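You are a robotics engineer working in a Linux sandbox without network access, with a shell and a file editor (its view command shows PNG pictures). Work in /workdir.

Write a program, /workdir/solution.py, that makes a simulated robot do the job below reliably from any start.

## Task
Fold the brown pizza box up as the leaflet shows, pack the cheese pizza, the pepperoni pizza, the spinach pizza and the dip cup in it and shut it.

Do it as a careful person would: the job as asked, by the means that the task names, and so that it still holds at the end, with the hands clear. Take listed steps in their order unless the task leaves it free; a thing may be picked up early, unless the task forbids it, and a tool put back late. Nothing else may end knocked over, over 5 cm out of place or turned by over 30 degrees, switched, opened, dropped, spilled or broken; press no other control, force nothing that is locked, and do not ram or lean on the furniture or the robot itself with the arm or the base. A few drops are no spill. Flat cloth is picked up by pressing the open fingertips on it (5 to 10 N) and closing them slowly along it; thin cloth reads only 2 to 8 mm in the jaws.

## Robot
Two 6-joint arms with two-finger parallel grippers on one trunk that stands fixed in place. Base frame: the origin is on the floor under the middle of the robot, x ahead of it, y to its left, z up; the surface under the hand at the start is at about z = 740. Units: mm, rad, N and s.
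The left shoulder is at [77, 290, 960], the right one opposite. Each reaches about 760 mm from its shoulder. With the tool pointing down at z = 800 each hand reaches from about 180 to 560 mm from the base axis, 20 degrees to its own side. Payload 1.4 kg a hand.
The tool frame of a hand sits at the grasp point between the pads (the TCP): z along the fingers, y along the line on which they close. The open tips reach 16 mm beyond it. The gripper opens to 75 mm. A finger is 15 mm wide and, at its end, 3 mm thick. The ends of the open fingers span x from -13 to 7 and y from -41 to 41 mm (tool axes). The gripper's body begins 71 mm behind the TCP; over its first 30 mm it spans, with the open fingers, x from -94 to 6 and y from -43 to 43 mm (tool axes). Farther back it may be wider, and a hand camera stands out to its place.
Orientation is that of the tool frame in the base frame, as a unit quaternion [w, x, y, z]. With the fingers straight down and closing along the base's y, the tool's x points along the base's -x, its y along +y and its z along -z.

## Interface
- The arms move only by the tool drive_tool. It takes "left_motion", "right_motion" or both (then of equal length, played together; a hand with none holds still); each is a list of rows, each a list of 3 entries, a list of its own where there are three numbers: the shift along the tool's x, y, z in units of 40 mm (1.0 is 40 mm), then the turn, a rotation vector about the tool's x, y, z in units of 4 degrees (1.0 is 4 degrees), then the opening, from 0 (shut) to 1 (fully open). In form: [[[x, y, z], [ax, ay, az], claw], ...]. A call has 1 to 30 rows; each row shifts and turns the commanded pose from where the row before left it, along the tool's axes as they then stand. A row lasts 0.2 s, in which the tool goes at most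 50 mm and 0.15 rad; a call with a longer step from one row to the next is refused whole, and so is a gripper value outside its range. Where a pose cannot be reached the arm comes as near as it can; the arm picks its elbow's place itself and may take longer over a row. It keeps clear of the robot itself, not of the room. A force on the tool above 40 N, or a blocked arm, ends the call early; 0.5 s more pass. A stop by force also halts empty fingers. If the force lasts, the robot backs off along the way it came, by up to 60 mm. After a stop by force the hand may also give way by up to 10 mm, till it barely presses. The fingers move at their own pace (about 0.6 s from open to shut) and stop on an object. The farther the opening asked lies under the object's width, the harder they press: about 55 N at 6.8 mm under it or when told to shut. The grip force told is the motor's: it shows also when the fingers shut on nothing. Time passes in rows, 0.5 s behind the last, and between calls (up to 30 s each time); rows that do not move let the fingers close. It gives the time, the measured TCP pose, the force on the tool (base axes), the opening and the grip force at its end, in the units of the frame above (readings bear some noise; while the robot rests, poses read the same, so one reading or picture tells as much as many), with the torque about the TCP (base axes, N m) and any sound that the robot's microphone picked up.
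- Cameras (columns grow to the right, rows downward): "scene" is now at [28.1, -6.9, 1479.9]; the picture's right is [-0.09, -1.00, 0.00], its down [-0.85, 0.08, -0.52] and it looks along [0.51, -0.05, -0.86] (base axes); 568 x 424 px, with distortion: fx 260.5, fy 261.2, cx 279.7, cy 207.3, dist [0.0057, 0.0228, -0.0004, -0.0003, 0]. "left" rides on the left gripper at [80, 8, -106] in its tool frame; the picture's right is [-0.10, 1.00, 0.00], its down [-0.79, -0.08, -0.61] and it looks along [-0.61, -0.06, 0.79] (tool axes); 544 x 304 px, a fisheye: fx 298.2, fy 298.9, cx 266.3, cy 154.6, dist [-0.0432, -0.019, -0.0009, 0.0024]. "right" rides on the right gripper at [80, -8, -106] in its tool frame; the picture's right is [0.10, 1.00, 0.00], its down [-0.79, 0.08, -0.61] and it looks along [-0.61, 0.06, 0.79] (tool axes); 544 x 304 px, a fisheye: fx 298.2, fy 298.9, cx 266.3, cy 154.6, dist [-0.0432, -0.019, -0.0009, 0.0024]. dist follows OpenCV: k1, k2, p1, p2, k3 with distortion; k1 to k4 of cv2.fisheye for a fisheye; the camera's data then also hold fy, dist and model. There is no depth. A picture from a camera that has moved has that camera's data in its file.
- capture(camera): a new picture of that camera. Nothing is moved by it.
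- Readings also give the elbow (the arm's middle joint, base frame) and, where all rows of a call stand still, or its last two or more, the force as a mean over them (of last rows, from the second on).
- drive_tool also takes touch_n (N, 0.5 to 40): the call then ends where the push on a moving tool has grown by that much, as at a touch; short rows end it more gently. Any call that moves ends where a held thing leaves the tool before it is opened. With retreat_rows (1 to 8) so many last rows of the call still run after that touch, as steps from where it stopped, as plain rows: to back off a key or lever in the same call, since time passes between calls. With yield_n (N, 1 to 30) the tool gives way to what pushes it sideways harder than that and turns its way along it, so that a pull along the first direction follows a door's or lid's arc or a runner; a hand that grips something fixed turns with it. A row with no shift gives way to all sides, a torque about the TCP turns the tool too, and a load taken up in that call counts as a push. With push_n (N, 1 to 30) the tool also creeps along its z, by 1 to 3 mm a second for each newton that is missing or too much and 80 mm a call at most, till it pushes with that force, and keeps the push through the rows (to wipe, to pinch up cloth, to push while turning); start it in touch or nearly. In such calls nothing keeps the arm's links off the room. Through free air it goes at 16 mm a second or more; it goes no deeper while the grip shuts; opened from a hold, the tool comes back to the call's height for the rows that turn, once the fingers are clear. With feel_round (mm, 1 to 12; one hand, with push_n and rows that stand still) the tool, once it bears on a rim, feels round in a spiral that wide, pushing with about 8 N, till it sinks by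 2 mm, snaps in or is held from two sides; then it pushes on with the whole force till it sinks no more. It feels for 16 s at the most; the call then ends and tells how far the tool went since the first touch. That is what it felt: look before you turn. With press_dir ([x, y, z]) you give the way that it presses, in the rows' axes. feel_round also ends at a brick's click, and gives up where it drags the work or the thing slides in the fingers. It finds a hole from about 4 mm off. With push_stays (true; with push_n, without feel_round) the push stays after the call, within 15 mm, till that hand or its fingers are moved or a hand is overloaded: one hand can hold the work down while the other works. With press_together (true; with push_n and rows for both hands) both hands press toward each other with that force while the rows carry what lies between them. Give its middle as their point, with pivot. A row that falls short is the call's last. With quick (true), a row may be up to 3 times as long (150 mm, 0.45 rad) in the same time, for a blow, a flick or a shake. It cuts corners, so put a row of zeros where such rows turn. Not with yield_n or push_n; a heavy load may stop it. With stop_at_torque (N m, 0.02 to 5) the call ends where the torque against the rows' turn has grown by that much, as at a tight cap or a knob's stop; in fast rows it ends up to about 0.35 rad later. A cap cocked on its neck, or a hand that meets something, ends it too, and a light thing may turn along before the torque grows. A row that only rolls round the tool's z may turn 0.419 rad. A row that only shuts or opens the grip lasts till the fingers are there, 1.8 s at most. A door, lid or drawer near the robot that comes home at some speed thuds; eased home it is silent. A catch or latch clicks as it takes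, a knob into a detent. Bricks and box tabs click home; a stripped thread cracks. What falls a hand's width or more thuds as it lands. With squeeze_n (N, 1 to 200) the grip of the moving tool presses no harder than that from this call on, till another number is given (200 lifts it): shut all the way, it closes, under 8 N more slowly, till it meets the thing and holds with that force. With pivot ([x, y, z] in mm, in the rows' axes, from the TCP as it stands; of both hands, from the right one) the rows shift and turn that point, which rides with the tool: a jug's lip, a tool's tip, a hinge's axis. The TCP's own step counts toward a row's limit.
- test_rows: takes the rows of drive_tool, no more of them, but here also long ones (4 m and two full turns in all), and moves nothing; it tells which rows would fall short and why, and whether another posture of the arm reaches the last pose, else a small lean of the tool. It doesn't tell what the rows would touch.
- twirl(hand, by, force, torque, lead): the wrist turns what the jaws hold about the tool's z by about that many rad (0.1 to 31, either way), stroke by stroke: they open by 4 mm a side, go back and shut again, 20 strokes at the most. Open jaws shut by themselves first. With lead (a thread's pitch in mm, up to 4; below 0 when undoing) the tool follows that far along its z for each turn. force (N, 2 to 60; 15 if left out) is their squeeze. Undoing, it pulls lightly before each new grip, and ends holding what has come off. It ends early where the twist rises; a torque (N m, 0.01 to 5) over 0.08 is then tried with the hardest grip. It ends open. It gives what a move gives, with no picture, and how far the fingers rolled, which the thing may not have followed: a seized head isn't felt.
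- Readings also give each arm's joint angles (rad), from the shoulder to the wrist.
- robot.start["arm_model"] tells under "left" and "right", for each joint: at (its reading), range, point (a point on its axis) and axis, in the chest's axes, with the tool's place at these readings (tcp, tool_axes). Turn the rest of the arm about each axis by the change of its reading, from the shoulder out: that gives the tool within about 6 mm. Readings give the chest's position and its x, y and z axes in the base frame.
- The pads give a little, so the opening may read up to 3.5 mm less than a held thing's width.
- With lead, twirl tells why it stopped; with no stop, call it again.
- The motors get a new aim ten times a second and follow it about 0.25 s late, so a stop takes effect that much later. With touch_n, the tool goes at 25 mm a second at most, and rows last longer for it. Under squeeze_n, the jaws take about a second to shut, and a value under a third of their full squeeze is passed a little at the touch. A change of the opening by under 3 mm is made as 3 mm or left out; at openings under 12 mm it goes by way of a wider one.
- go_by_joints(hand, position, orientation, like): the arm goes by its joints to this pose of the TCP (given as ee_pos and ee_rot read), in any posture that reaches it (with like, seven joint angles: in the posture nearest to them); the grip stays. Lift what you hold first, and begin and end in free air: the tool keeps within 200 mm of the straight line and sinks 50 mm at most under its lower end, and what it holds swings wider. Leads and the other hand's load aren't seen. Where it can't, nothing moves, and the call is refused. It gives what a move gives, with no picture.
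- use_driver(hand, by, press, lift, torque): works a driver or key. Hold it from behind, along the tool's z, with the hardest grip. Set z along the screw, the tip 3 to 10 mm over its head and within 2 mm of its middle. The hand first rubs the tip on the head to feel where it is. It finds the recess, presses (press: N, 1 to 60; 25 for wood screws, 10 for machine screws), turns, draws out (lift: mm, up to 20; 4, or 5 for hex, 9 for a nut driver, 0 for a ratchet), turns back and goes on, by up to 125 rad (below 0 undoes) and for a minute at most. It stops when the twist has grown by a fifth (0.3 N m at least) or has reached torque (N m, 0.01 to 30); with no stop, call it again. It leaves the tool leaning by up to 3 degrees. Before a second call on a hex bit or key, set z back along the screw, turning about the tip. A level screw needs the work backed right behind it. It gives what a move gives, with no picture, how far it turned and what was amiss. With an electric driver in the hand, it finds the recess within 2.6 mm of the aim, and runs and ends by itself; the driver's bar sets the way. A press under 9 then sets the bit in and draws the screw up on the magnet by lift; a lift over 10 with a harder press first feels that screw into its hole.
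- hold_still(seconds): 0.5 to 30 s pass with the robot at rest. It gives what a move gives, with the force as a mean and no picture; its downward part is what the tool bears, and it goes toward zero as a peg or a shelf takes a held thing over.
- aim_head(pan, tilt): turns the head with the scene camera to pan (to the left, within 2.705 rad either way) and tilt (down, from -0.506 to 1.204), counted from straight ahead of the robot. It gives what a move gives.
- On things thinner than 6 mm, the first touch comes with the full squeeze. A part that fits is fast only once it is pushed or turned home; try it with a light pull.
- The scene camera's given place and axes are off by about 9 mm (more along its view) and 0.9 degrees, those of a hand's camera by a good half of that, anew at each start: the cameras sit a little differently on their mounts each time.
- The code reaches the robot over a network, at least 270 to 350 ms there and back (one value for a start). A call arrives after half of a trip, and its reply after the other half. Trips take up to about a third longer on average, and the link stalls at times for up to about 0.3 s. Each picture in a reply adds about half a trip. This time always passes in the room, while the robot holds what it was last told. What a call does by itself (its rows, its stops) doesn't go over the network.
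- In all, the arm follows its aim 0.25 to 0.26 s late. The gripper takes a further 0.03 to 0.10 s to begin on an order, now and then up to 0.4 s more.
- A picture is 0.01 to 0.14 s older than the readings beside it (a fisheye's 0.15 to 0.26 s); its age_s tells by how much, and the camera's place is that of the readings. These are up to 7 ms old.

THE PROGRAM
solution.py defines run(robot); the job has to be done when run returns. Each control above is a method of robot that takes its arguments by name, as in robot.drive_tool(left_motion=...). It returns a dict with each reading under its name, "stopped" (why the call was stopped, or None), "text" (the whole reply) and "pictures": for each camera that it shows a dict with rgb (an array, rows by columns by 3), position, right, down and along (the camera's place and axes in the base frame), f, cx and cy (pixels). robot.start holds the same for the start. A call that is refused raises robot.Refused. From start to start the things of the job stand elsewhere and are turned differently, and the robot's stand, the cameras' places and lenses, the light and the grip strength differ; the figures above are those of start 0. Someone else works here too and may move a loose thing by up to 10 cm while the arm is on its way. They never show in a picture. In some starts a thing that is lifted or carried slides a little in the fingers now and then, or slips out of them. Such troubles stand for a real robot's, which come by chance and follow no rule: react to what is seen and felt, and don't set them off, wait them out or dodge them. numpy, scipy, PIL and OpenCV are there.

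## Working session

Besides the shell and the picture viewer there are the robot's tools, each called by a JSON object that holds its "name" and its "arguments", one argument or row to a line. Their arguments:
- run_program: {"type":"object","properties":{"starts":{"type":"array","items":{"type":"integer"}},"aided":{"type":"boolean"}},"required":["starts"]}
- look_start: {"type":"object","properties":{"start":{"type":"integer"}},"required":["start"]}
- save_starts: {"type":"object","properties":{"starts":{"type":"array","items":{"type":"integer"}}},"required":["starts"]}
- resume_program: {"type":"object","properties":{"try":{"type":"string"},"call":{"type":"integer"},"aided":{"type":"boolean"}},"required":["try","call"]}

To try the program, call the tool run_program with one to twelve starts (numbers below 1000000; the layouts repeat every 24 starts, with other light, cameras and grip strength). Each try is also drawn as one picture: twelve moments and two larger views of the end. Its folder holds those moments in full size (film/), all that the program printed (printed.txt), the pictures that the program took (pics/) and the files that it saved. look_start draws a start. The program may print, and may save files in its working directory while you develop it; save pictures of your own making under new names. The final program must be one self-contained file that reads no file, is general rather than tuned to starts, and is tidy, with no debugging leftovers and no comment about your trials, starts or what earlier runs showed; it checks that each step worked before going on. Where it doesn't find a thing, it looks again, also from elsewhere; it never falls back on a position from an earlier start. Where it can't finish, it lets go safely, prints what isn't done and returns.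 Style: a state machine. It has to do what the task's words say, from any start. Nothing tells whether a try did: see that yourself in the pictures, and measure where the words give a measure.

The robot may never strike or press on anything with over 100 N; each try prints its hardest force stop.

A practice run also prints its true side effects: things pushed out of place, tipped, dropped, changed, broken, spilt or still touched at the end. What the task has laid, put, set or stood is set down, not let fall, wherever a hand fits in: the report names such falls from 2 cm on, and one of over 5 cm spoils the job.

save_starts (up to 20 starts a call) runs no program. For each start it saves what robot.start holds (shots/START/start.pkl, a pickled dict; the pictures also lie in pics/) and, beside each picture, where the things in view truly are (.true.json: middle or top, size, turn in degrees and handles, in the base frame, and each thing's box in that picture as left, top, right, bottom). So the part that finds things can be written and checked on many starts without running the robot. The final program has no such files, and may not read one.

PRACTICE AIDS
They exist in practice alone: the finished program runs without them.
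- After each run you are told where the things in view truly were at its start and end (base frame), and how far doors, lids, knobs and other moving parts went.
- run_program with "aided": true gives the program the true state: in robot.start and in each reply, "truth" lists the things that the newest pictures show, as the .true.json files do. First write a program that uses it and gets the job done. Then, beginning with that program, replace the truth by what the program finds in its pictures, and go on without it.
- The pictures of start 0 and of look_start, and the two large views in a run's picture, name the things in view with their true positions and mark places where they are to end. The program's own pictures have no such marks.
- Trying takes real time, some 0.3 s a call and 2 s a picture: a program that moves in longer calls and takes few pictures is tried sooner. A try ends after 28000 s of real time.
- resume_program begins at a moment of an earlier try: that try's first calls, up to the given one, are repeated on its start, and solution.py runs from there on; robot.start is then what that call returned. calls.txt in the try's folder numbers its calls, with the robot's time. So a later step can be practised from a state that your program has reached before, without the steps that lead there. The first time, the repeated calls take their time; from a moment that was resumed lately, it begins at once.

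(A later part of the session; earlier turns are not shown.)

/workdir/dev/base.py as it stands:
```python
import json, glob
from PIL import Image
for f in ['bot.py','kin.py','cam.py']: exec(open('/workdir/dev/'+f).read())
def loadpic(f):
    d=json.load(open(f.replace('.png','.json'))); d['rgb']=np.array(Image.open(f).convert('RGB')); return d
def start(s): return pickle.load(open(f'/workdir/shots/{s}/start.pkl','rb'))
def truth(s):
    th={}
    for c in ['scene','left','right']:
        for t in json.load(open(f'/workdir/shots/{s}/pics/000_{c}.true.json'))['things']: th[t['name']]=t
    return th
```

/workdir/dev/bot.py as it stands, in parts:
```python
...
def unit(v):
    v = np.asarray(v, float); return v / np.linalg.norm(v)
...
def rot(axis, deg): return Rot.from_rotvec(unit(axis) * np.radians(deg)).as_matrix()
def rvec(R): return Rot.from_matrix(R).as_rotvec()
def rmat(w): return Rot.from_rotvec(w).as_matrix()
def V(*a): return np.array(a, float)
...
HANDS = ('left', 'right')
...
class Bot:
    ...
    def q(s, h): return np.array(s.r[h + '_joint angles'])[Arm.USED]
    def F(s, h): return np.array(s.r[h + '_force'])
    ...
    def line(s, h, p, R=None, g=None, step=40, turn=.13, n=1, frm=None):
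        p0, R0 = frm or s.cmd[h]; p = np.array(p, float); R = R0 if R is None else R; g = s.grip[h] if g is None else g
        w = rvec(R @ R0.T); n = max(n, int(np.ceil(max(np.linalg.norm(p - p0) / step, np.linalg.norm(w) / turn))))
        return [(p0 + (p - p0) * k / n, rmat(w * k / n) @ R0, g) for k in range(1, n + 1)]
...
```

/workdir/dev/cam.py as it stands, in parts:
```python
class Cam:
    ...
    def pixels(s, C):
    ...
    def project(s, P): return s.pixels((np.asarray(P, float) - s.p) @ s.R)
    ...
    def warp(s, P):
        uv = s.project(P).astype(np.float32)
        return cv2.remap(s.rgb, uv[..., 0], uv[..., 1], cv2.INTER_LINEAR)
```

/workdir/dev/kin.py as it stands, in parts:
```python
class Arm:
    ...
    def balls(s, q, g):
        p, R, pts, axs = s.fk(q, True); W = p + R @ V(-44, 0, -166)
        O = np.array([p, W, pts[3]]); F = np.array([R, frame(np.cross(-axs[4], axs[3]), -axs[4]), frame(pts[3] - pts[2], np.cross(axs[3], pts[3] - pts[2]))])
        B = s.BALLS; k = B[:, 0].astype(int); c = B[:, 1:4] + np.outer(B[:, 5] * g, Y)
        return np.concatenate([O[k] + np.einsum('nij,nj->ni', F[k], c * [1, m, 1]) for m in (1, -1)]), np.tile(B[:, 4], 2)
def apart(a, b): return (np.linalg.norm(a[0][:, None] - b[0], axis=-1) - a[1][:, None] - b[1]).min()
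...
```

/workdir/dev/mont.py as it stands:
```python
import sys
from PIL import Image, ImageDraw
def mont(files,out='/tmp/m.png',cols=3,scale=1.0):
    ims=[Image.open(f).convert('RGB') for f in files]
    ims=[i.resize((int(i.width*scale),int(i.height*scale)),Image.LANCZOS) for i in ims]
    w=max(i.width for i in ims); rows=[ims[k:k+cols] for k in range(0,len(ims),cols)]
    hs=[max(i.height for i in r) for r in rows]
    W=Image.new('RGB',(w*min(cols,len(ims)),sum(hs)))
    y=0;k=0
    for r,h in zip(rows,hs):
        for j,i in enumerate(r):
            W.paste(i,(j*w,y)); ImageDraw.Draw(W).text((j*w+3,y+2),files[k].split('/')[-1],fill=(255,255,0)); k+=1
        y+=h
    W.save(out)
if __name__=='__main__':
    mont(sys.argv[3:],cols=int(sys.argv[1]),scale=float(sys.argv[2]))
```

View /workdir/start0/pics/000_scene.png

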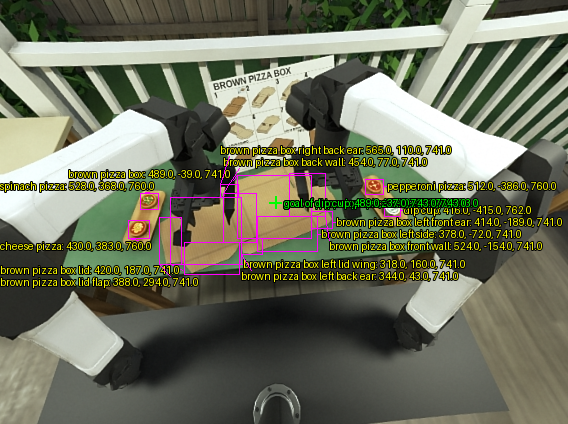

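```bash
cd /workdir; ls runs/028_start4 runs/028_start4/pics runs/028_start4/film runs/016_start4/pics; cat runs/028_start4/printed.txt | tail -30
```

```text
runs/016_start4/pics:
000_left.json
000_left.png
000_right.json
000_right.png
000_scene.json
000_scene.png
002_scene.json
002_scene.png
005_right.json
005_right.png
009_right.json
009_right.png
012_right.json
012_right.png
016_right.json
016_right.png
022_left.json
022_left.png
026_left.json
026_left.png
029_left.json
029_left.png
033_left.json
033_left.png
036_left.json
036_left.png

runs/028_start4:
calls.txt
film
film.png
log.pkl
pics
printed.txt
solution.py

runs/028_start4/film:
00_142s.png
01_182s.png
02_223s.png
03_254s.png
04_326s.png
05_388s.png
06_459s.png
07_521s.png
08_583s.png
09_613s.png
10_681s.png
11_728s.png

runs/028_start4/pics:
167_right.json
167_right.png
181_right.json
181_right.png
184_right.json
184_right.png
186_right.json
186_right.png
188_right.json
188_right.png
190_right.json
190_right.png
192_right.json
192_right.png
195_right.json
195_right.png
197_right.json
197_right.png
199_right.json
199_right.png
202_right.json
202_right.png
204_right.json
204_right.png
206_right.json
206_right.png
#12 hold left tip [445.7 -70.2 744.3] z [0.04, -0.63, -0.77] load [ -4.8   1.9 -22.7] F [ 5.7 -1.  17.3] 
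#13  right tip [ 298.6 -173.9  764.1] z [-0.05, 0.22, -0.97] load [-2.   0.4  2.1] F [ 5.3  0.5 -0.2] 
#14 TRUTH [([425.0, -139.0, 741.0], 4.0, 0)] {'left side': 28.8}
free #16 TRUTH [([425.0, -139.0, 741.0], 4.0, 0)] {'left side': 48.2}
#17  right tip [ 290.8 -175.5  752.9] z [-0.06, 0.22, -0.97] load [-1.2  0.6 -3.2] F [ 0.9 -0.6  3.6] 
#18 TRUTH [([425.0, -139.0, 741.0], 5.0, 0)] {'left side': 11.9}
free #20 TRUTH [([425.0, -139.0, 741.0], 5.0, 0)] {'left side': 31.5}
#21  right tip [ 286.7 -176.   742.9] z [-0.06, 0.22, -0.97] load [ 1.4  0.5 -4.7] F [-0.5 -0.7  3.3] 
#22 TRUTH [([425.0, -139.0, 741.0], 5.0, 0)] {'left side': 31.5}
free #24 TRUTH [([425.0, -139.0, 741.0], 5.0, 0)] {'left side': 44.4}
#26  right tip [ 354.7 -165.1  774.8] z [-0.01, 0.24, -0.97] load [6.5 0.3 1.4] F [-10.3  -3.3   1.2] 
#27 TRUTH [([425.0, -139.0, 741.0], 5.0, 0)] {'left side': 121.7}
free #29 TRUTH [([425.0, -139.0, 741.0], 5.0, 0)] {'left side': 64.7}
#30  right tip [ 369.  -164.   764.8] z [-0.01, 0.23, -0.97] load [  5.6   0.7 -13.2] F [-5.5  0.4 14.4] 
#31 TRUTH [([425.0, -139.0, 741.0], 5.0, 0)] {'left side': 146.9, 'left front ear': -27.9, 'left back ear': -27.9}
free #33 TRUTH [([425.0, -139.0, 741.0], 5.0, 0)] {'left side': 80.4, 'left front ear': -10.8, 'left back ear': -10.8}
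#34  right tip [ 372.6 -162.7  750.2] z [-0.01, 0.24, -0.97] load [  0.9   0.  -26.8] F [-2.5  2.  32.7] 
#35 TRUTH [([425.0, -139.0, 741.0], 5.0, 0)] {'left side': 162.1, 'left front ear': -78.9, 'left back ear': -78.9}
free #37 TRUTH [([425.0, -139.0, 741.0], 5.0, 0)] {'left side': 92.2, 'left front ear': -41.5, 'left back ear': -41.5}
```

```bash
cd /workdir; python3 dev/mont.py 2 1 runs/028_start4/pics/{195,199,202,204,206}_right.png runs/028_start4/film/11_728s.png; python3 -c "
from PIL import Image
print(Image.open('/tmp/m.png').size, Image.open('/workdir/runs/028_start4/film/11_728s.png').size)"
```

```text
(1280, 1008) (640, 400)
```

View /tmp/m.png

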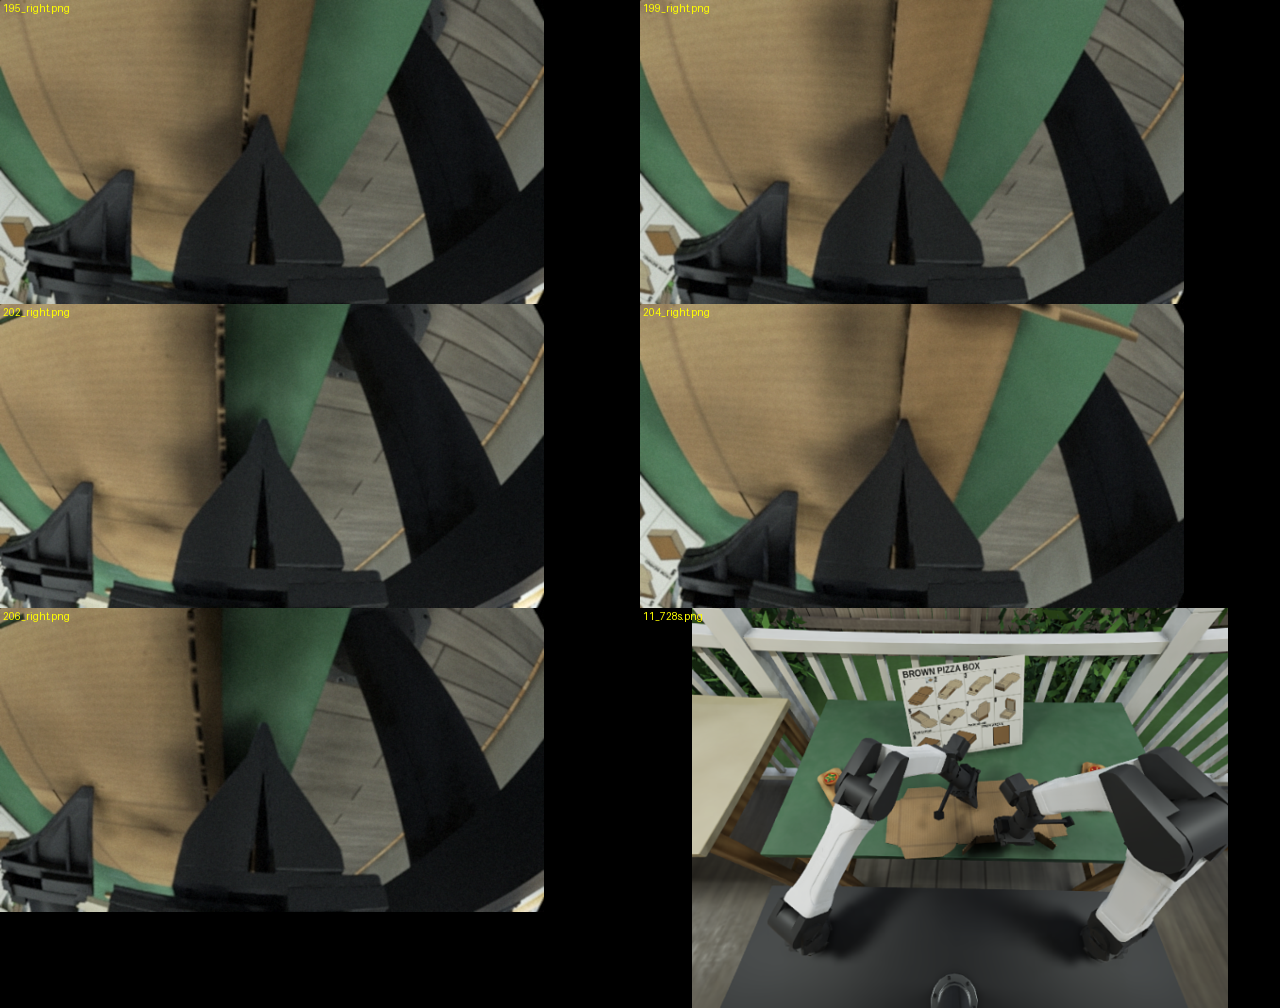

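```bash
cd /workdir; cat > /tmp/a.py <<'E'
exec(open('/workdir/dev/base.py').read())
th=truth(4)
for k,v in th.items(): print(json.dumps(v)[:330])
E
python3 /tmp/a.py
```

```text
{"name": "brown pizza box", "centre": [466.0, -72.0, 741.0], "size": [183.0, 193.0, 3.0], "yaw": 5.0, "tilt": 0, "foot_top_z": [740.0, 743.0], "box": [269, 51, 434, 179]}
{"name": "cheese pizza", "centre": [469.0, 381.0, 760.0], "size": [55.0, 55.0, 17.0], "yaw": -53.0, "tilt": 0, "foot_top_z": [752.0, 769.0], "box": [532, 151, 550, 176]}
{"name": "brown pizza box inside", "top": [466.0, -70.0, 743.0], "size": [156.0, 156.0], "yaw": 5.0}
{"name": "pepperoni pizza", "centre": [594.0, -483.0, 760.0], "size": [55.0, 55.0, 17.0], "yaw": 113.0, "tilt": 0, "foot_top_z": [752.0, 769.0], "box": [62, 159, 91, 189]}
{"name": "spinach pizza", "centre": [548.0, 441.0, 760.0], "size": [55.0, 55.0, 17.0], "yaw": 27.0, "tilt": 0, "foot_top_z": [752.0, 769.0], "box": [526, 181, 544, 204]}
{"name": "dip cup", "centre": [498.0, -454.0, 762.0], "size": [46.0, 46.0, 20.0], "yaw": 73.0, "tilt": 0, "foot_top_z": [752.0, 772.0], "box": [58, 113, 87, 146]}
{"name": "brown pizza box left front ear", "centre": [362.0, -204.0, 741.0], "handles": [[374.0, -226.0, 741.0]], "moves": "turns", "axis": [-1.0, -0.09, 0.0], "pivot": [359.0, -175.0, 741.0], "now": -0.0, "shut_open": [90.0, 0.0], "box": [217, 11, 275, 50]}
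{"name": "brown pizza box left side", "centre": [351.0, -82.0, 741.0], "moves": "turns", "axis": [-0.09, 1.0, 0.0], "pivot": [375.0, -80.0, 741.0], "now": 0.0, "shut_open": [90.0, 0.0], "box": [273, 10, 441, 68]}
{"name": "brown pizza box front wall", "centre": [477.0, -192.0, 741.0], "moves": "turns", "axis": [-1.0, -0.09, 0.0], "pivot": [475.0, -168.0, 741.0], "now": -0.0, "shut_open": [90.0, 0.0], "box": [225, 49, 272, 177]}
{"name": "brown pizza box wall top", "centre": [479.0, -219.0, 741.0], "moves": "turns", "axis": [-1.0, -0.09, 0.0], "pivot": [479.0, -216.0, 741.0], "now": -0.0, "shut_open": [90.0, 0.0], "box": [220, 53, 237, 174]}
{"name": "brown pizza box inner wall", "centre": [482.0, -246.0, 741.0], "handles": [[483.0, -261.0, 741.0]], "moves": "turns", "axis": [-1.0, -0.09, 0.0], "pivot": [480.0, -222.0, 741.0], "now": 0.0, "shut_open": [90.0, 0.0], "box": [180, 53, 234, 174]}
{"name": "brown pizza box left back ear", "centre": [340.0, 37.0, 741.0], "handles": [[347.0, 59.0, 741.0]], "moves": "turns", "axis": [1.0, 0.09, 0.0], "pivot": [341.0, 10.0, 741.0], "now": 0.0, "shut_open": [90.0, 0.0], "box": [422, 28, 470, 72]}
{"name": "brown pizza box right front ear", "centre": [592.0, -183.0, 741.0], "handles": [[590.0, -206.0, 741.0]], "moves": "turns", "axis": [-1.0, -0.09, 0.0], "pivot": [590.0, -154.0, 741.0], "now": -0.0, "shut_open": [90.0, 0.0], "box": [231, 175, 272, 197]}
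{"name": "brown pizza box back wall", "centre": [454.0, 49.0, 741.0], "moves": "turns", "axis": [1.0, 0.09, 0.0], "pivot": [457.0, 25.0, 741.0], "now": -0.0, "shut_open": [90.0, 0.0], "box": [391, 61, 463, 178]}
{"name": "brown pizza box right side", "centre": [581.0, -61.0, 741.0], "moves": "turns", "axis": [0.09, -1.0, 0.0], "pivot": [557.0, -63.0, 741.0], "now": 0.0, "shut_open": [90.0, 0.0], "box": [270, 174, 394, 200]}
{"name": "brown pizza box lid flap", "centre": [433.0, 274.0, 741.0], "handles": [[432.0, 286.0, 741.0]], "moves": "turns", "axis": [1.0, 0.09, 0.0], "pivot": [435.0, 255.0, 741.0], "now": 0.0, "shut_open": [90.0, 0.0], "box": [494, 87, 542, 172]}
```

```bash
cd /workdir; python3 dev/mont.py 3 1 runs/016_start4/pics/0{05,09,12,16}_right.png runs/016_start4/pics/0{22,26,29,33,36}_left.png
```

```text
(no output)
```

View /tmp/m.png

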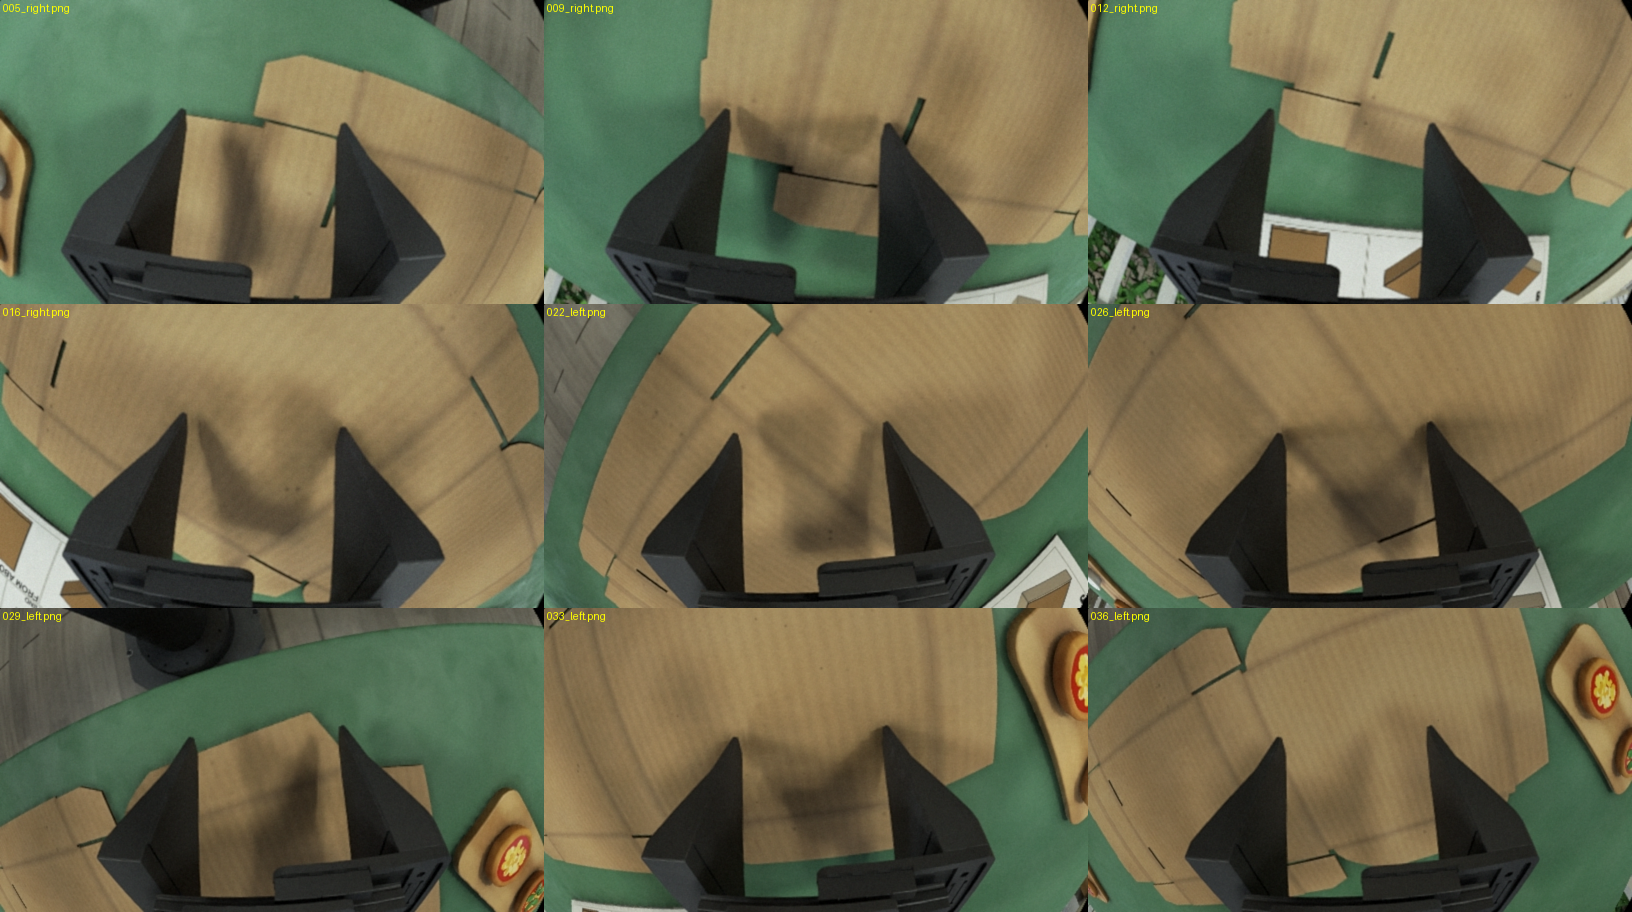

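```bash
cd /workdir; cat > /tmp/a.py <<'E'
exec(open('/workdir/dev/base.py').read())
c=V(466,-72,740); B=rot(Z,5)
def rect(cam,x0,x1,y0,y1,s):
    xs=np.arange(x0,x1,1/s); ys=np.arange(y0,y1,1/s)
    P=np.stack(np.broadcast_arrays(xs[:,None],ys[None,:],3.),-1)@B.T+c
    im=cam.warp(P).copy()
    for x in range(int(np.ceil(x0/20))*20,x1,20):
        cv2.line(im,(0,int((x-x0)*s)),(8,int((x-x0)*s)),(255,255,0)); cv2.putText(im,str(x),(10,int((x-x0)*s)+4),0,.35,(255,255,0))
    for y in range(int(np.ceil(y0/20))*20,y1,20):
        cv2.line(im,(int((y-y0)*s),0),(int((y-y0)*s),8),(255,255,0)); cv2.putText(im,str(y),(int((y-y0)*s)-10,18),0,.35,(255,255,0))
    return im
d='/workdir/runs/016_start4/pics/'
a=rect(Cam(loadpic(d+'012_right.png')),0,160,-220,-40,3)
b=rect(Cam(loadpic(d+'029_left.png')),-160,0,80,380,3)
e=rect(Cam(loadpic(d+'036_left.png')),0,160,80,380,3)
f=rect(Cam(loadpic(d+'005_right.png')),-160,0,-220,-40,3)
Image.fromarray(np.vstack([np.hstack([f,b]),np.hstack([a,e])])).save('/tmp/m.png')
E
python3 /tmp/a.py
```

```text
(no output)
```

View /tmp/m.png

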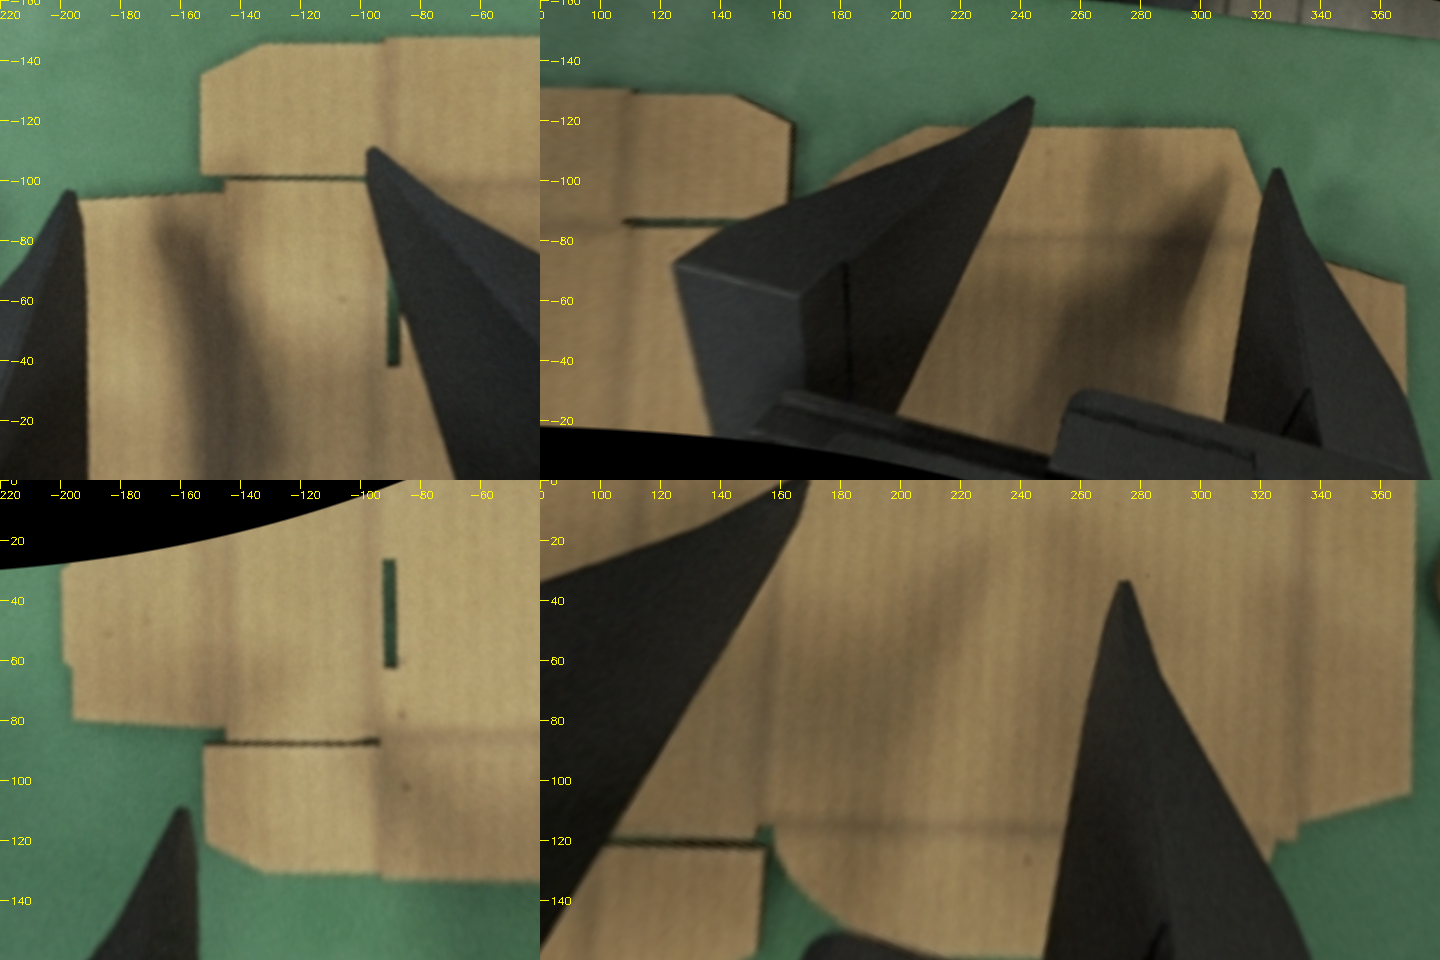

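```bash
cd /workdir; cat > /tmp/a.py <<'E'
exec(open('/workdir/dev/base.py').read())
ims=[]
for s in [0,1,2,3,5,7,9,11,13,17,20,22]:
    a=Image.open(f'/workdir/shots/{s}/pics/000_right.png').convert('RGB').resize((408,228)); ims.append(np.array(a))
Image.fromarray(np.vstack([np.hstack(ims[i:i+4]) for i in (0,4,8)])).save('/tmp/m.png')
E
python3 /tmp/a.py; cat runs/016_start4/pics/012_right.json; grep -n "TRUTH" runs/016_start4/printed.txt | head -12
```

```text
{"position": [454.0, -203.2, 934.5], "right": [-0.3645, 0.9312, -0.0044], "down": [0.7028, 0.2782, 0.6547], "along": [0.6109, 0.2356, -0.7558], "f": 298.2, "cx": 266.3, "cy": 154.6, "fy": 298.9, "dist": [-0.0432, -0.019, -0.0009, 0.0024], "model": "fisheye", "age_s": 0.195}2:#2 TRUTH [([466.0, -72.0, 741.0], 5.0, 0)] {}
3:#5 TRUTH [([466.0, -72.0, 741.0], 5.0, 0)] {}
5:#8 TRUTH [([466.0, -72.0, 741.0], 5.0, 0)] {}
7:#11 TRUTH [([466.0, -72.0, 741.0], 5.0, 0)] {}
9:#14 TRUTH [([461.0, -66.0, 741.0], 5.0, 0)] {}
11:#18 TRUTH [([462.0, -70.0, 742.0], 5.0, 0)] {}
13:#21 TRUTH [([479.0, -59.0, 742.0], 6.0, 0)] {}
14:#24 TRUTH [([479.0, -57.0, 742.0], 6.0, 0)] {}
16:#27 TRUTH [([485.0, -51.0, 742.0], 4.0, 0)] {}
18:#30 TRUTH [([485.0, -50.0, 742.0], 4.0, 0)] {}
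```

View /tmp/m.png

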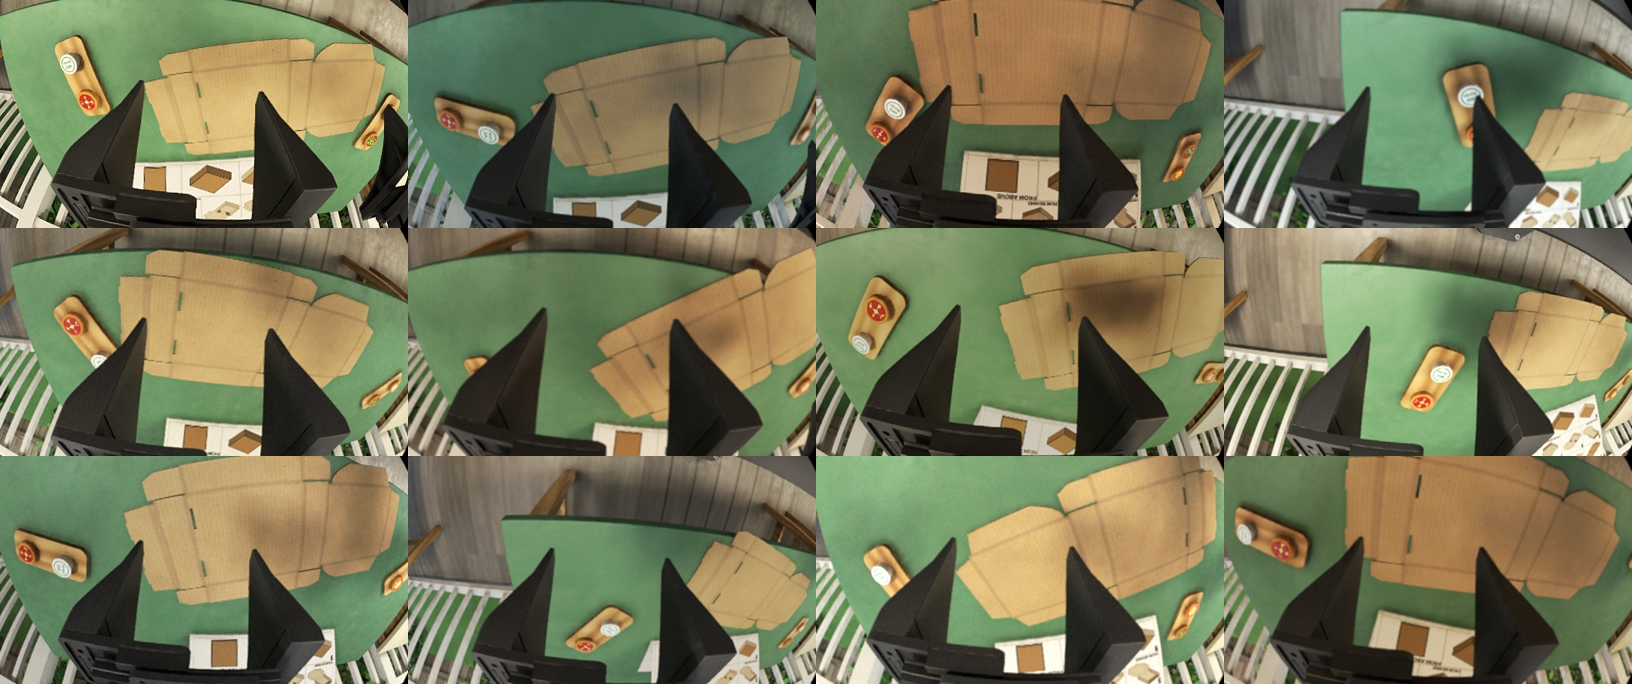

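```bash
cd /workdir/dev; cat > box.py <<'E'
def mirrored(half): return half + [(-x, y) for x, y in half[::-1]]
# Panels of the blank: parent, a point of the hinge, the way out from the hinge, outline (flat, mm from the base's middle).
PANELS = {'base': (None, (0, 0), (0, 1), mirrored([(91.5, -96.6), (91.5, 96.6)])),
          'front': ('base', (0, -96.6), (0, -1), mirrored([(93, -144.5), (93, -96.6)])),
          'top': ('front', (0, -144.5), (0, -1), mirrored([(89, -151.5), (89, -144.5)])),
          'inner': ('top', (0, -151.5), (0, -1), mirrored([(86.5, -195.5), (89, -151.5)])),
          'back': ('base', (0, 96.6), (0, 1), mirrored([(92, 96.6), (92, 144.4)])),
          'lid': ('back', (0, 144.4), (0, 1), mirrored([(87, 144.4), (87, 327.7)])),
          'flap': ('lid', (0, 327.7), (0, 1), mirrored([(82, 327.7), (72, 367)]))}
for _k, _s in (('-', -1), ('+', 1)):
    for _name, _parent, _at, _out, _outline in (
            ('side', 'base', (91.5, 0), (1, 0), [(91.5, -93), (140, -93), (140, 93), (91.5, 93)]),
            ('front ear', 'side' + _k, (0, -93), (0, -1), [(94.5, -152), (128, -152), (138, -131), (138, -93), (94.5, -93)]),
            ('back ear', 'side' + _k, (0, 93), (0, 1), [(94.5, 93), (138, 93), (138, 130), (128, 148), (94.5, 148)]),
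            ('wing', 'lid', (87, 0), (1, 0), [(87, 150), (98, 152), (110, 161), (120, 176), (125, 198), (125, 306), (87, 320)])):
        PANELS[_name + _k] = (_parent, (_s * _at[0], _at[1]), (_s * _out[0], _out[1]), [(_s * x, y) for x, y in _outline[::_s]])
NAMES = list(PANELS)
CARD = 3.
TABLE = 740.

def cut_edges(pitch=4.):
    """Points on the blank's cut edges: panel, place, direction and outward normal of each."""
    found = []
    for i, name in enumerate(NAMES):
        outline = np.array(PANELS[name][3], float)
        creases = [PANELS[n] for n in NAMES if PANELS[n][0] and name in (n, PANELS[n][0])]
        for a, b in zip(outline, np.roll(outline, -1, 0)):
            if any(abs((a - at) @ out) + abs((b - at) @ out) < .5 for _, at, out, _ in creases): continue
            t = unit(b - a); n = int(np.linalg.norm(b - a) / pitch)
            found += [(i, *(a + (b - a) * (k + .5) / n), 0, *t, 0, t[1], -t[0], 0) for k in range(n)]
    found = np.array(found)
    return found[:, 0].astype(int), found[:, 1:4], found[:, 4:7], found[:, 7:]

class Box:
    """The box: where its base lies and how far each crease is folded (degrees)."""
    OWNER, POINT, ALONG, OUT = cut_edges()
    def __init__(s, centre, yaw, angles=None):
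        s.c = V(centre[0], centre[1], TABLE); s.yaw = yaw; s.a = dict.fromkeys(NAMES, 0.); s.a.update(angles or {})
    @property
    def R(s): return rot(Z, s.yaw)
    def at(s, x, y, z=0): return s.c + s.R @ V(x, y, z)
    def frames(s, **changed):
        """For each panel the turn and shift that take it from the flat blank to its place."""
        a = dict(s.a, **changed); F = {None: (s.R, s.c + Z * CARD / 2)}
        for name, (parent, at, out, _) in PANELS.items():
            R, t = F[parent]; H = rot(np.cross([*out, 0], Z), a[name]); at = V(*at, 0); F[name] = (R @ H, t + R @ (at - H @ at))
        return np.array([F[n][0] for n in NAMES]), np.array([F[n][1] for n in NAMES])
    def edges(s, frames):
        R, t = frames[0][s.OWNER], frames[1][s.OWNER]; turn = lambda v: np.einsum('nij,nj->ni', R, v)
        return turn(s.POINT) + t, turn(s.ALONG), turn(s.OUT), R[:, :, 2]
    def hits(s, frames, eye, P):
        """For each point and panel, the share of the way from the eye to the point at which the ray meets the panel."""
        share = np.full((len(P), len(NAMES)), np.inf)
        for i, (R, t) in enumerate(zip(*frames)):
            e = (eye - t) @ R; d = (P - eye) @ R; k = -e[2] / np.where(abs(d[:, 2]) < 1e-6, 1e-6, d[:, 2]); q = e[:2] + d[:, :2] * k[:, None]
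            a = np.array(PANELS[NAMES[i]][3], float); v = np.roll(a, -1, 0) - a
            inside = ((q[:, None, 1] - a[:, 1]) * v[:, 0] - (q[:, None, 0] - a[:, 0]) * v[:, 1] > 0).all(1) & (k > 0)
            share[inside, i] = k[inside]
        return share
    def outline(s, cam, frames, keep=None):
        """The cut edges as the camera sees them: index, the offset to the face that bounds each, pixel, normal in the picture,
        whether it is in view and whether card lies behind it."""
        P, T, N, M = s.edges(frames); idx = np.arange(len(P)) if keep is None else np.flatnonzero(keep); P, T, N, M = P[idx], T[idx], N[idx], M[idx]
        ray = P - cam.p; ray /= np.linalg.norm(ray, axis=1, keepdims=True)
        out = np.cross(T, ray); out /= np.linalg.norm(out, axis=1, keepdims=True) + 1e-9; out *= np.sign((out * N).sum(1, keepdims=True))
        face = np.sign((out * M).sum(1)) * CARD / 2; P = P + M * face[:, None]
        uv = cam.project(P); t = cam.project(P + T) - uv; t /= np.linalg.norm(t, axis=1, keepdims=True) + 1e-9
        n = t[:, ::-1] * [1, -1]; n *= np.sign((n * (cam.project(P + out) - uv)).sum(1, keepdims=True))
        near, beyond = s.hits(frames, cam.p, P), s.hits(frames, cam.p, P + out * 5); own = s.OWNER[idx]
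        near[np.arange(len(idx)), own] = beyond[np.arange(len(idx)), own] = np.inf
        h, w = cam.rgb.shape[:2]; seen = (near.min(1) > .985) & (uv > 4).all(1) & (uv < [w - 5, h - 5]).all(1) & (ray @ cam.R[:, 2] > .3) & (abs((T * ray).sum(1)) < .95)
        return idx, face, uv, n, seen, np.isfinite(beyond).any(1)

def sample(image, uv):
    uv = uv.astype(np.float32)
    return cv2.remap(image, uv[..., 0], uv[..., 1], cv2.INTER_LINEAR, borderMode=cv2.BORDER_REPLICATE)

class View:
    """A picture made ready for finding card in it."""
    def __init__(s, cam):
        s.cam = cam; rgb = cam.rgb.astype(np.float32); s.grey = rgb.mean(2)
        r, g, b = cv2.GaussianBlur(rgb, (0, 0), .7).transpose(2, 0, 1) + 6
        s.brown = np.log(r / g)
        dark = (rgb.max(2) < 75) & (rgb.max(2) - rgb.min(2) < 14)
        s.hidden = cv2.dilate(cv2.morphologyEx(dark.astype(np.uint8), cv2.MORPH_OPEN, np.ones((4, 4))), np.ones((7, 7))).astype(np.float32)
    def steps(s, uv, n, reach):
        """How far along n the step from card to table lies, and whether one was found."""
        d = np.arange(-reach - 2, reach + 2.1, .5); line = uv[:, None] + n[:, None] * d[:, None]; v = sample(s.brown, line)
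        step = (v[:, :-8] - v[:, 8:]) * (sample(s.hidden, line[:, 4:-4]) == 0) * (v[:, :-8] > 0); d = d[4:-4]
        k = (step * (1 - .3 * (d / reach) ** 2)).argmax(1); rows = np.arange(len(k)); top = step[rows, k]
        w = np.maximum(step - .6 * top[:, None], 0) * (abs(d - d[k][:, None]) < 3)
        return (w * d).sum(1) / (w.sum(1) + 1e-9), (top > .2) & (k > 0) & (k < len(d) - 1)

def register(view, box, free=(), reach=(24, 12, 6, 4, 3), skip=()):
    """Moves the camera, and the free creases, till the box's outline lies on the picture's. Gives the share of it that does."""
    cam = view.cam; p0, R0 = cam.p.copy(), cam.R.copy(); used = ~np.isin(box.OWNER, [NAMES.index(n) for n in skip])
    for far in reach:
        frames = box.frames(); idx, face, uv, n, seen, backed = box.outline(cam, frames, used)
        seen &= ~backed & (sample(view.hidden, uv[None])[0] == 0)
        if seen.sum() < 20: return 0.
        idx, face, uv, n = idx[seen], face[seen], uv[seen], n[seen]; d, ok = view.steps(uv, n, far); goal = uv + n * d[:, None]
        def points(**changed):
            P, _, _, M = box.edges(box.frames(**changed)); return P[idx] + M[idx] * face[:, None]
        miss = lambda P, p, R: ((cam.pixels((P - p) @ R) - goal) * n).sum(1)
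        for scale in np.maximum(far * V(.6, .3, .2, .12), .5):
            P = points(); e = miss(P, cam.p, cam.R)
            J = np.c_[np.array([miss(P, cam.p + a, cam.R) for a in np.eye(3)] + [miss(P, cam.p, rot(a, .1) @ cam.R) for a in np.eye(3)]
                               + [miss(points(**{f: box.a[f] + .2}), cam.p, cam.R) for f in free]).T] - e[:, None]
            w = ok / (1 + (e / scale) ** 2) ** 2 / scale ** 2 / 4; prior = np.r_[[1 / 20 ** 2] * 3, [1 / 40 ** 2] * 3, [1 / 50 ** 2] * len(free)]
            off = np.r_[cam.p - p0, np.degrees(rvec(cam.R @ R0.T)) * 10, np.zeros(len(free))]
            x = -np.linalg.solve(J.T @ (J * w[:, None]) + np.diag(prior), J.T @ (w * e) + prior * off)
            cam.p = cam.p + x[:3]; cam.R = rmat(np.radians(x[3:6] / 10)) @ cam.R
            for f, v in zip(free, x[6:]): box.a[f] += v / 5
    view.last = (idx, e, ok, goal, face)
    return float((ok & (abs(e) < 1.2)).mean())
E
cat >> base.py <<'E'
exec(open('/workdir/dev/box.py').read())
def draw(cam,box,sc=2,view=None):
    im=cv2.resize(cam.rgb,None,fx=sc,fy=sc,interpolation=cv2.INTER_CUBIC); idx,face,uv,n,seen,backed=box.outline(cam,box.frames())
    for p,k in zip(uv[seen],backed[seen]): cv2.circle(im,(int((p[0]+.5)*sc),int((p[1]+.5)*sc)),1,(0,255,255) if k else (255,0,255),-1)
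    return im
def tile(ims,cols,f='/tmp/m.png'):
    ims=list(ims); h=max(i.shape[0] for i in ims); w=max(i.shape[1] for i in ims); W=np.zeros((h*((len(ims)+cols-1)//cols),w*cols,3),np.uint8)
    for k,i in enumerate(ims): W[k//cols*h:k//cols*h+i.shape[0],k%cols*w:k%cols*w+i.shape[1]]=i
    Image.fromarray(W).save(f)
E
cat > /tmp/a.py <<'E'
exec(open('/workdir/dev/base.py').read())
ims=[]; res=[]
for s in range(24):
  t=truth(s)['brown pizza box']; st=start(s)
  for h in HANDS:
    cam=Cam(loadpic(f'/workdir/shots/{s}/pics/000_{h}.png')); box=Box(t['centre'],t['yaw']); p0,R0=cam.p.copy(),cam.R.copy()
    v=View(cam); t0=time.time(); q=register(v,box,reach=(36,24,16,10,6,4,3)); D=cam.R@R0.T; tip=V(*st[h+'_ee_pos'])
    print(s,h,round(q,2),'cam',cam.p-p0,'rot',np.degrees(rvec(D)),'tcp',cam.p+D@(tip-p0)-tip,round(time.time()-t0,2))
    if s in (0,1,2) : ims.append(draw(cam,box,1.5))
    if q>.6: res.append((cam,box,v.last))
tile(ims,2); pickle.dump([(c.p,c.R,c.f,c.c,c.k,b.c,b.yaw,l) for c,b,l in res],open('/tmp/res.pkl','wb'))
E
python3 /tmp/a.py
```

```text
0 left 0.91 cam [ -5.1 -10.4  -9.6] rot [-0.1 -3.3 -1.4] tcp [  0.6 -12.8  -4.8] 0.06
0 right 0.82 cam [ 1.   2.9 -5.3] rot [-3.3 -1.2  0.4] tcp [ 3.2 -2.6 -4. ] 0.06
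1 left 0.95 cam [-12.6  -2.7  -4.1] rot [-2.2 -3.8 -0.1] tcp [-5.9 -6.7  1.9] 0.06
1 right 0.83 cam [ -5.3  -1.5 -11.7] rot [ 1.  -1.  -0.9] tcp [ -3.3  -0.9 -10.2] 0.06
2 left 0.89 cam [  3.9  -9.  -10.4] rot [0.4 1.2 0.6] tcp [  1.7  -7.4 -12. ] 0.05
2 right 0.85 cam [-0.6 15.4  1.5] rot [-1.7 -0.4 -1.9] tcp [0.3 9.5 1.8] 0.05
3 left 0.85 cam [ 8.7  4.  -6.6] rot [0.2 1.3 0.6] tcp [ 6.3  5.2 -8.4] 0.05
3 right 0.93 cam [-9.1 -0.3  8.9] rot [-0.3 -1.4  2.1] tcp [-6.6  1.9 10.9] 0.06
4 left 0.94 cam [ 6.6 -5.7 10.5] rot [-1.3  2.9  1.1] tcp [ 1.4 -6.7  6.9] 0.06
4 right 0.83 cam [ 0.9 10.1 -4.9] rot [-2.4 -1.7 -1. ] tcp [ 4.   4.3 -2.8] 0.06
5 left 0.85 cam [-3.4 -2.  -1.5] rot [ 1.6 -0.   1.8] tcp [-3.2  3.4 -1.7] 0.06
5 right 0.8 cam [  1.5  -1.6 -12.7] rot [-0.9 -0.2 -1.3] tcp [  2.1  -5.2 -12.5] 0.06
6 left 0.99 cam [ 0.4 -3.2  1.5] rot [-0.6 -2.7 -2. ] tcp [ 5.  -7.2  5.4] 0.05
6 right 0.78 cam [10.7  2.   2.8] rot [-1.3  2.8 -5.4] tcp [ 5.9 -7.9 -1.1] 0.07
7 left 0.83 cam [-2.2 -9.8 -1.9] rot [-0.1 -2.5  5.5] tcp [ 2.9 -2.   1.7] 0.06
7 right 0.7 cam [ 19.5  -3.3 -20. ] rot [-3.5  1.3 -1.8] tcp [ 17.3 -12.4 -22.1] 0.06
8 left 0.8 cam [-4.1 -0.6 -0.4] rot [-0.1 -0.2 -0.1] tcp [-3.8 -1.  -0.1] 0.05
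8 right 0.73 cam [ 1.3 -3.3 -4.9] rot [ 1.  -1.3  5.6] tcp [ 2.4  6.2 -2.9] 0.06
9 left 0.74 cam [-8.8 -5.7 10.1] rot [-1.7  1.3  0.4] tcp [-11.1  -8.3   8.7] 0.05
9 right 0.68 cam [  8.6  -1.4 -12.2] rot [-0.2 -1.   0.8] tcp [ 10.3  -0.5 -10.8] 0.05
10 left 0.77 cam [  8.5 -16.6   9. ] rot [-1.4  4.6  1.8] tcp [ -0.1 -16.9   3. ] 0.05
10 right 0.87 cam [ -4.8  12.8 -11. ] rot [ 0.3 -1.9 -5.2] tcp [-0.9  6.  -8.2] 0.06
11 left 0.82 cam [ -4.3   6.9 -14. ] rot [ 0.6 -1.6 -4.8] tcp [ -2.    1.2 -11.8] 0.05
11 right 0.67 cam [ 3.3 -1.4  0.8] rot [3.7 3.1 3.7] tcp [-3.4 10.5 -2.7] 0.06
12 left 0.78 cam [-8.5 -5.5  7. ] rot [ 1.6 -1.2  0.9] tcp [-6.2 -1.3  8.6] 0.06
12 right 0.96 cam [10.   5.1 -2.9] rot [1.1 3.2 2.5] tcp [ 3.5 10.5 -7. ] 0.06
13 left 0.81 cam [ -0.8 -11.8  -5.3] rot [-2.1 -0.7  5.2] tcp [ 0.9 -8.5 -4.2] 0.05
13 right 0.8 cam [-4.3  2.4  3.8] rot [ 0.5 -0.7 -0.2] tcp [-2.9  3.   4.9] 0.06
14 left 0.91 cam [ 7.5 -7.6 12.7] rot [-1.2  2.  -1.1] tcp [  3.7 -11.4  10.1] 0.06
14 right 0.83 cam [-0.7 -7.1  3.8] rot [-0.1  2.3  1.3] tcp [-5.2 -5.7  0.8] 0.06
15 left 0.82 cam [ 3.5 -7.   3. ] rot [0.2 0.4 1.7] tcp [ 2.9 -4.4  2.4] 0.06
15 right 0.71 cam [-8.  -1.1 -2.7] rot [ 0.1 -0.7  1.9] tcp [-6.9  1.7 -1.6] 0.07
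16 left 0.99 cam [-0.8 10.4  0. ] rot [ 2.4 -2.2 -2.3] tcp [ 3.  11.7  2.9] 0.06
16 right 0.92 cam [ 5.2  8.1 -1.5] rot [0.8 2.  0.4] tcp [ 1.5 10.3 -4. ] 0.06
17 left 0.99 cam [-6.9  1.4 -2. ] rot [ 0.2 -2.8  2.7] tcp [-1.6  5.6  2. ] 0.05
17 right 0.88 cam [-1.   5.   1.4] rot [ 1.5  0.7 -0.3] tcp [-2.2  7.3  0.6] 0.06
18 left 0.9 cam [-1.4 -5.3 -2. ] rot [ 0.4 -0.5  0.6] tcp [-0.3 -3.8 -1.3] 0.05
18 right 0.8 cam [ -0.7  -0.4 -12.5] rot [ 0.5 -1.   1.5] tcp [  0.8   2.6 -11.1] 0.06
19 left 0.86 cam [12.6  1.8 -6.2] rot [0.9 1.9 3.6] tcp [ 9.5  8.5 -8.9] 0.06
19 right 0.82 cam [-10.8   0.1  -5.7] rot [-0.2 -3.4  0.3] tcp [-4.8  0.3 -0.9] 0.05
20 left 0.84 cam [-4.2 -1.8  1.4] rot [-3.   0.3  2.8] tcp [-4.4 -3.4  1.3] 0.05
20 right 0.83 cam [4.  3.6 0.3] rot [-1.1  0.4 -1.7] tcp [ 3.4 -0.9 -0.4] 0.06
21 left 0.88 cam [ -8.1   3.7 -14.2] rot [-1.7 -3.4 -2.7] tcp [-2.6 -3.3 -8.9] 0.06
21 right 0.93 cam [ 13.7   1.4 -18.8] rot [-0.4 -0.1 -3.5] tcp [ 14.3  -4.  -18.6] 0.06
22 left 0.89 cam [ 8.4 -2.5 -9.8] rot [-1.7 -2.2  4. ] tcp [12.7  0.1 -6.5] 0.05
22 right 0.79 cam [ 8.8  7.  -4.5] rot [-0.5 -0.5 -2.5] tcp [ 9.9  2.6 -3.8] 0.06
23 left 0.89 cam [11.9 -4.4 -3.2] rot [-0.5  1.7 -0.4] tcp [ 8.5 -5.8 -5.5] 0.05
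23 right 0.86 cam [10.5  2.7 -6.5] rot [-1.8  1.1  1.7] tcp [ 8.2  1.6 -8.4] 0.05
```

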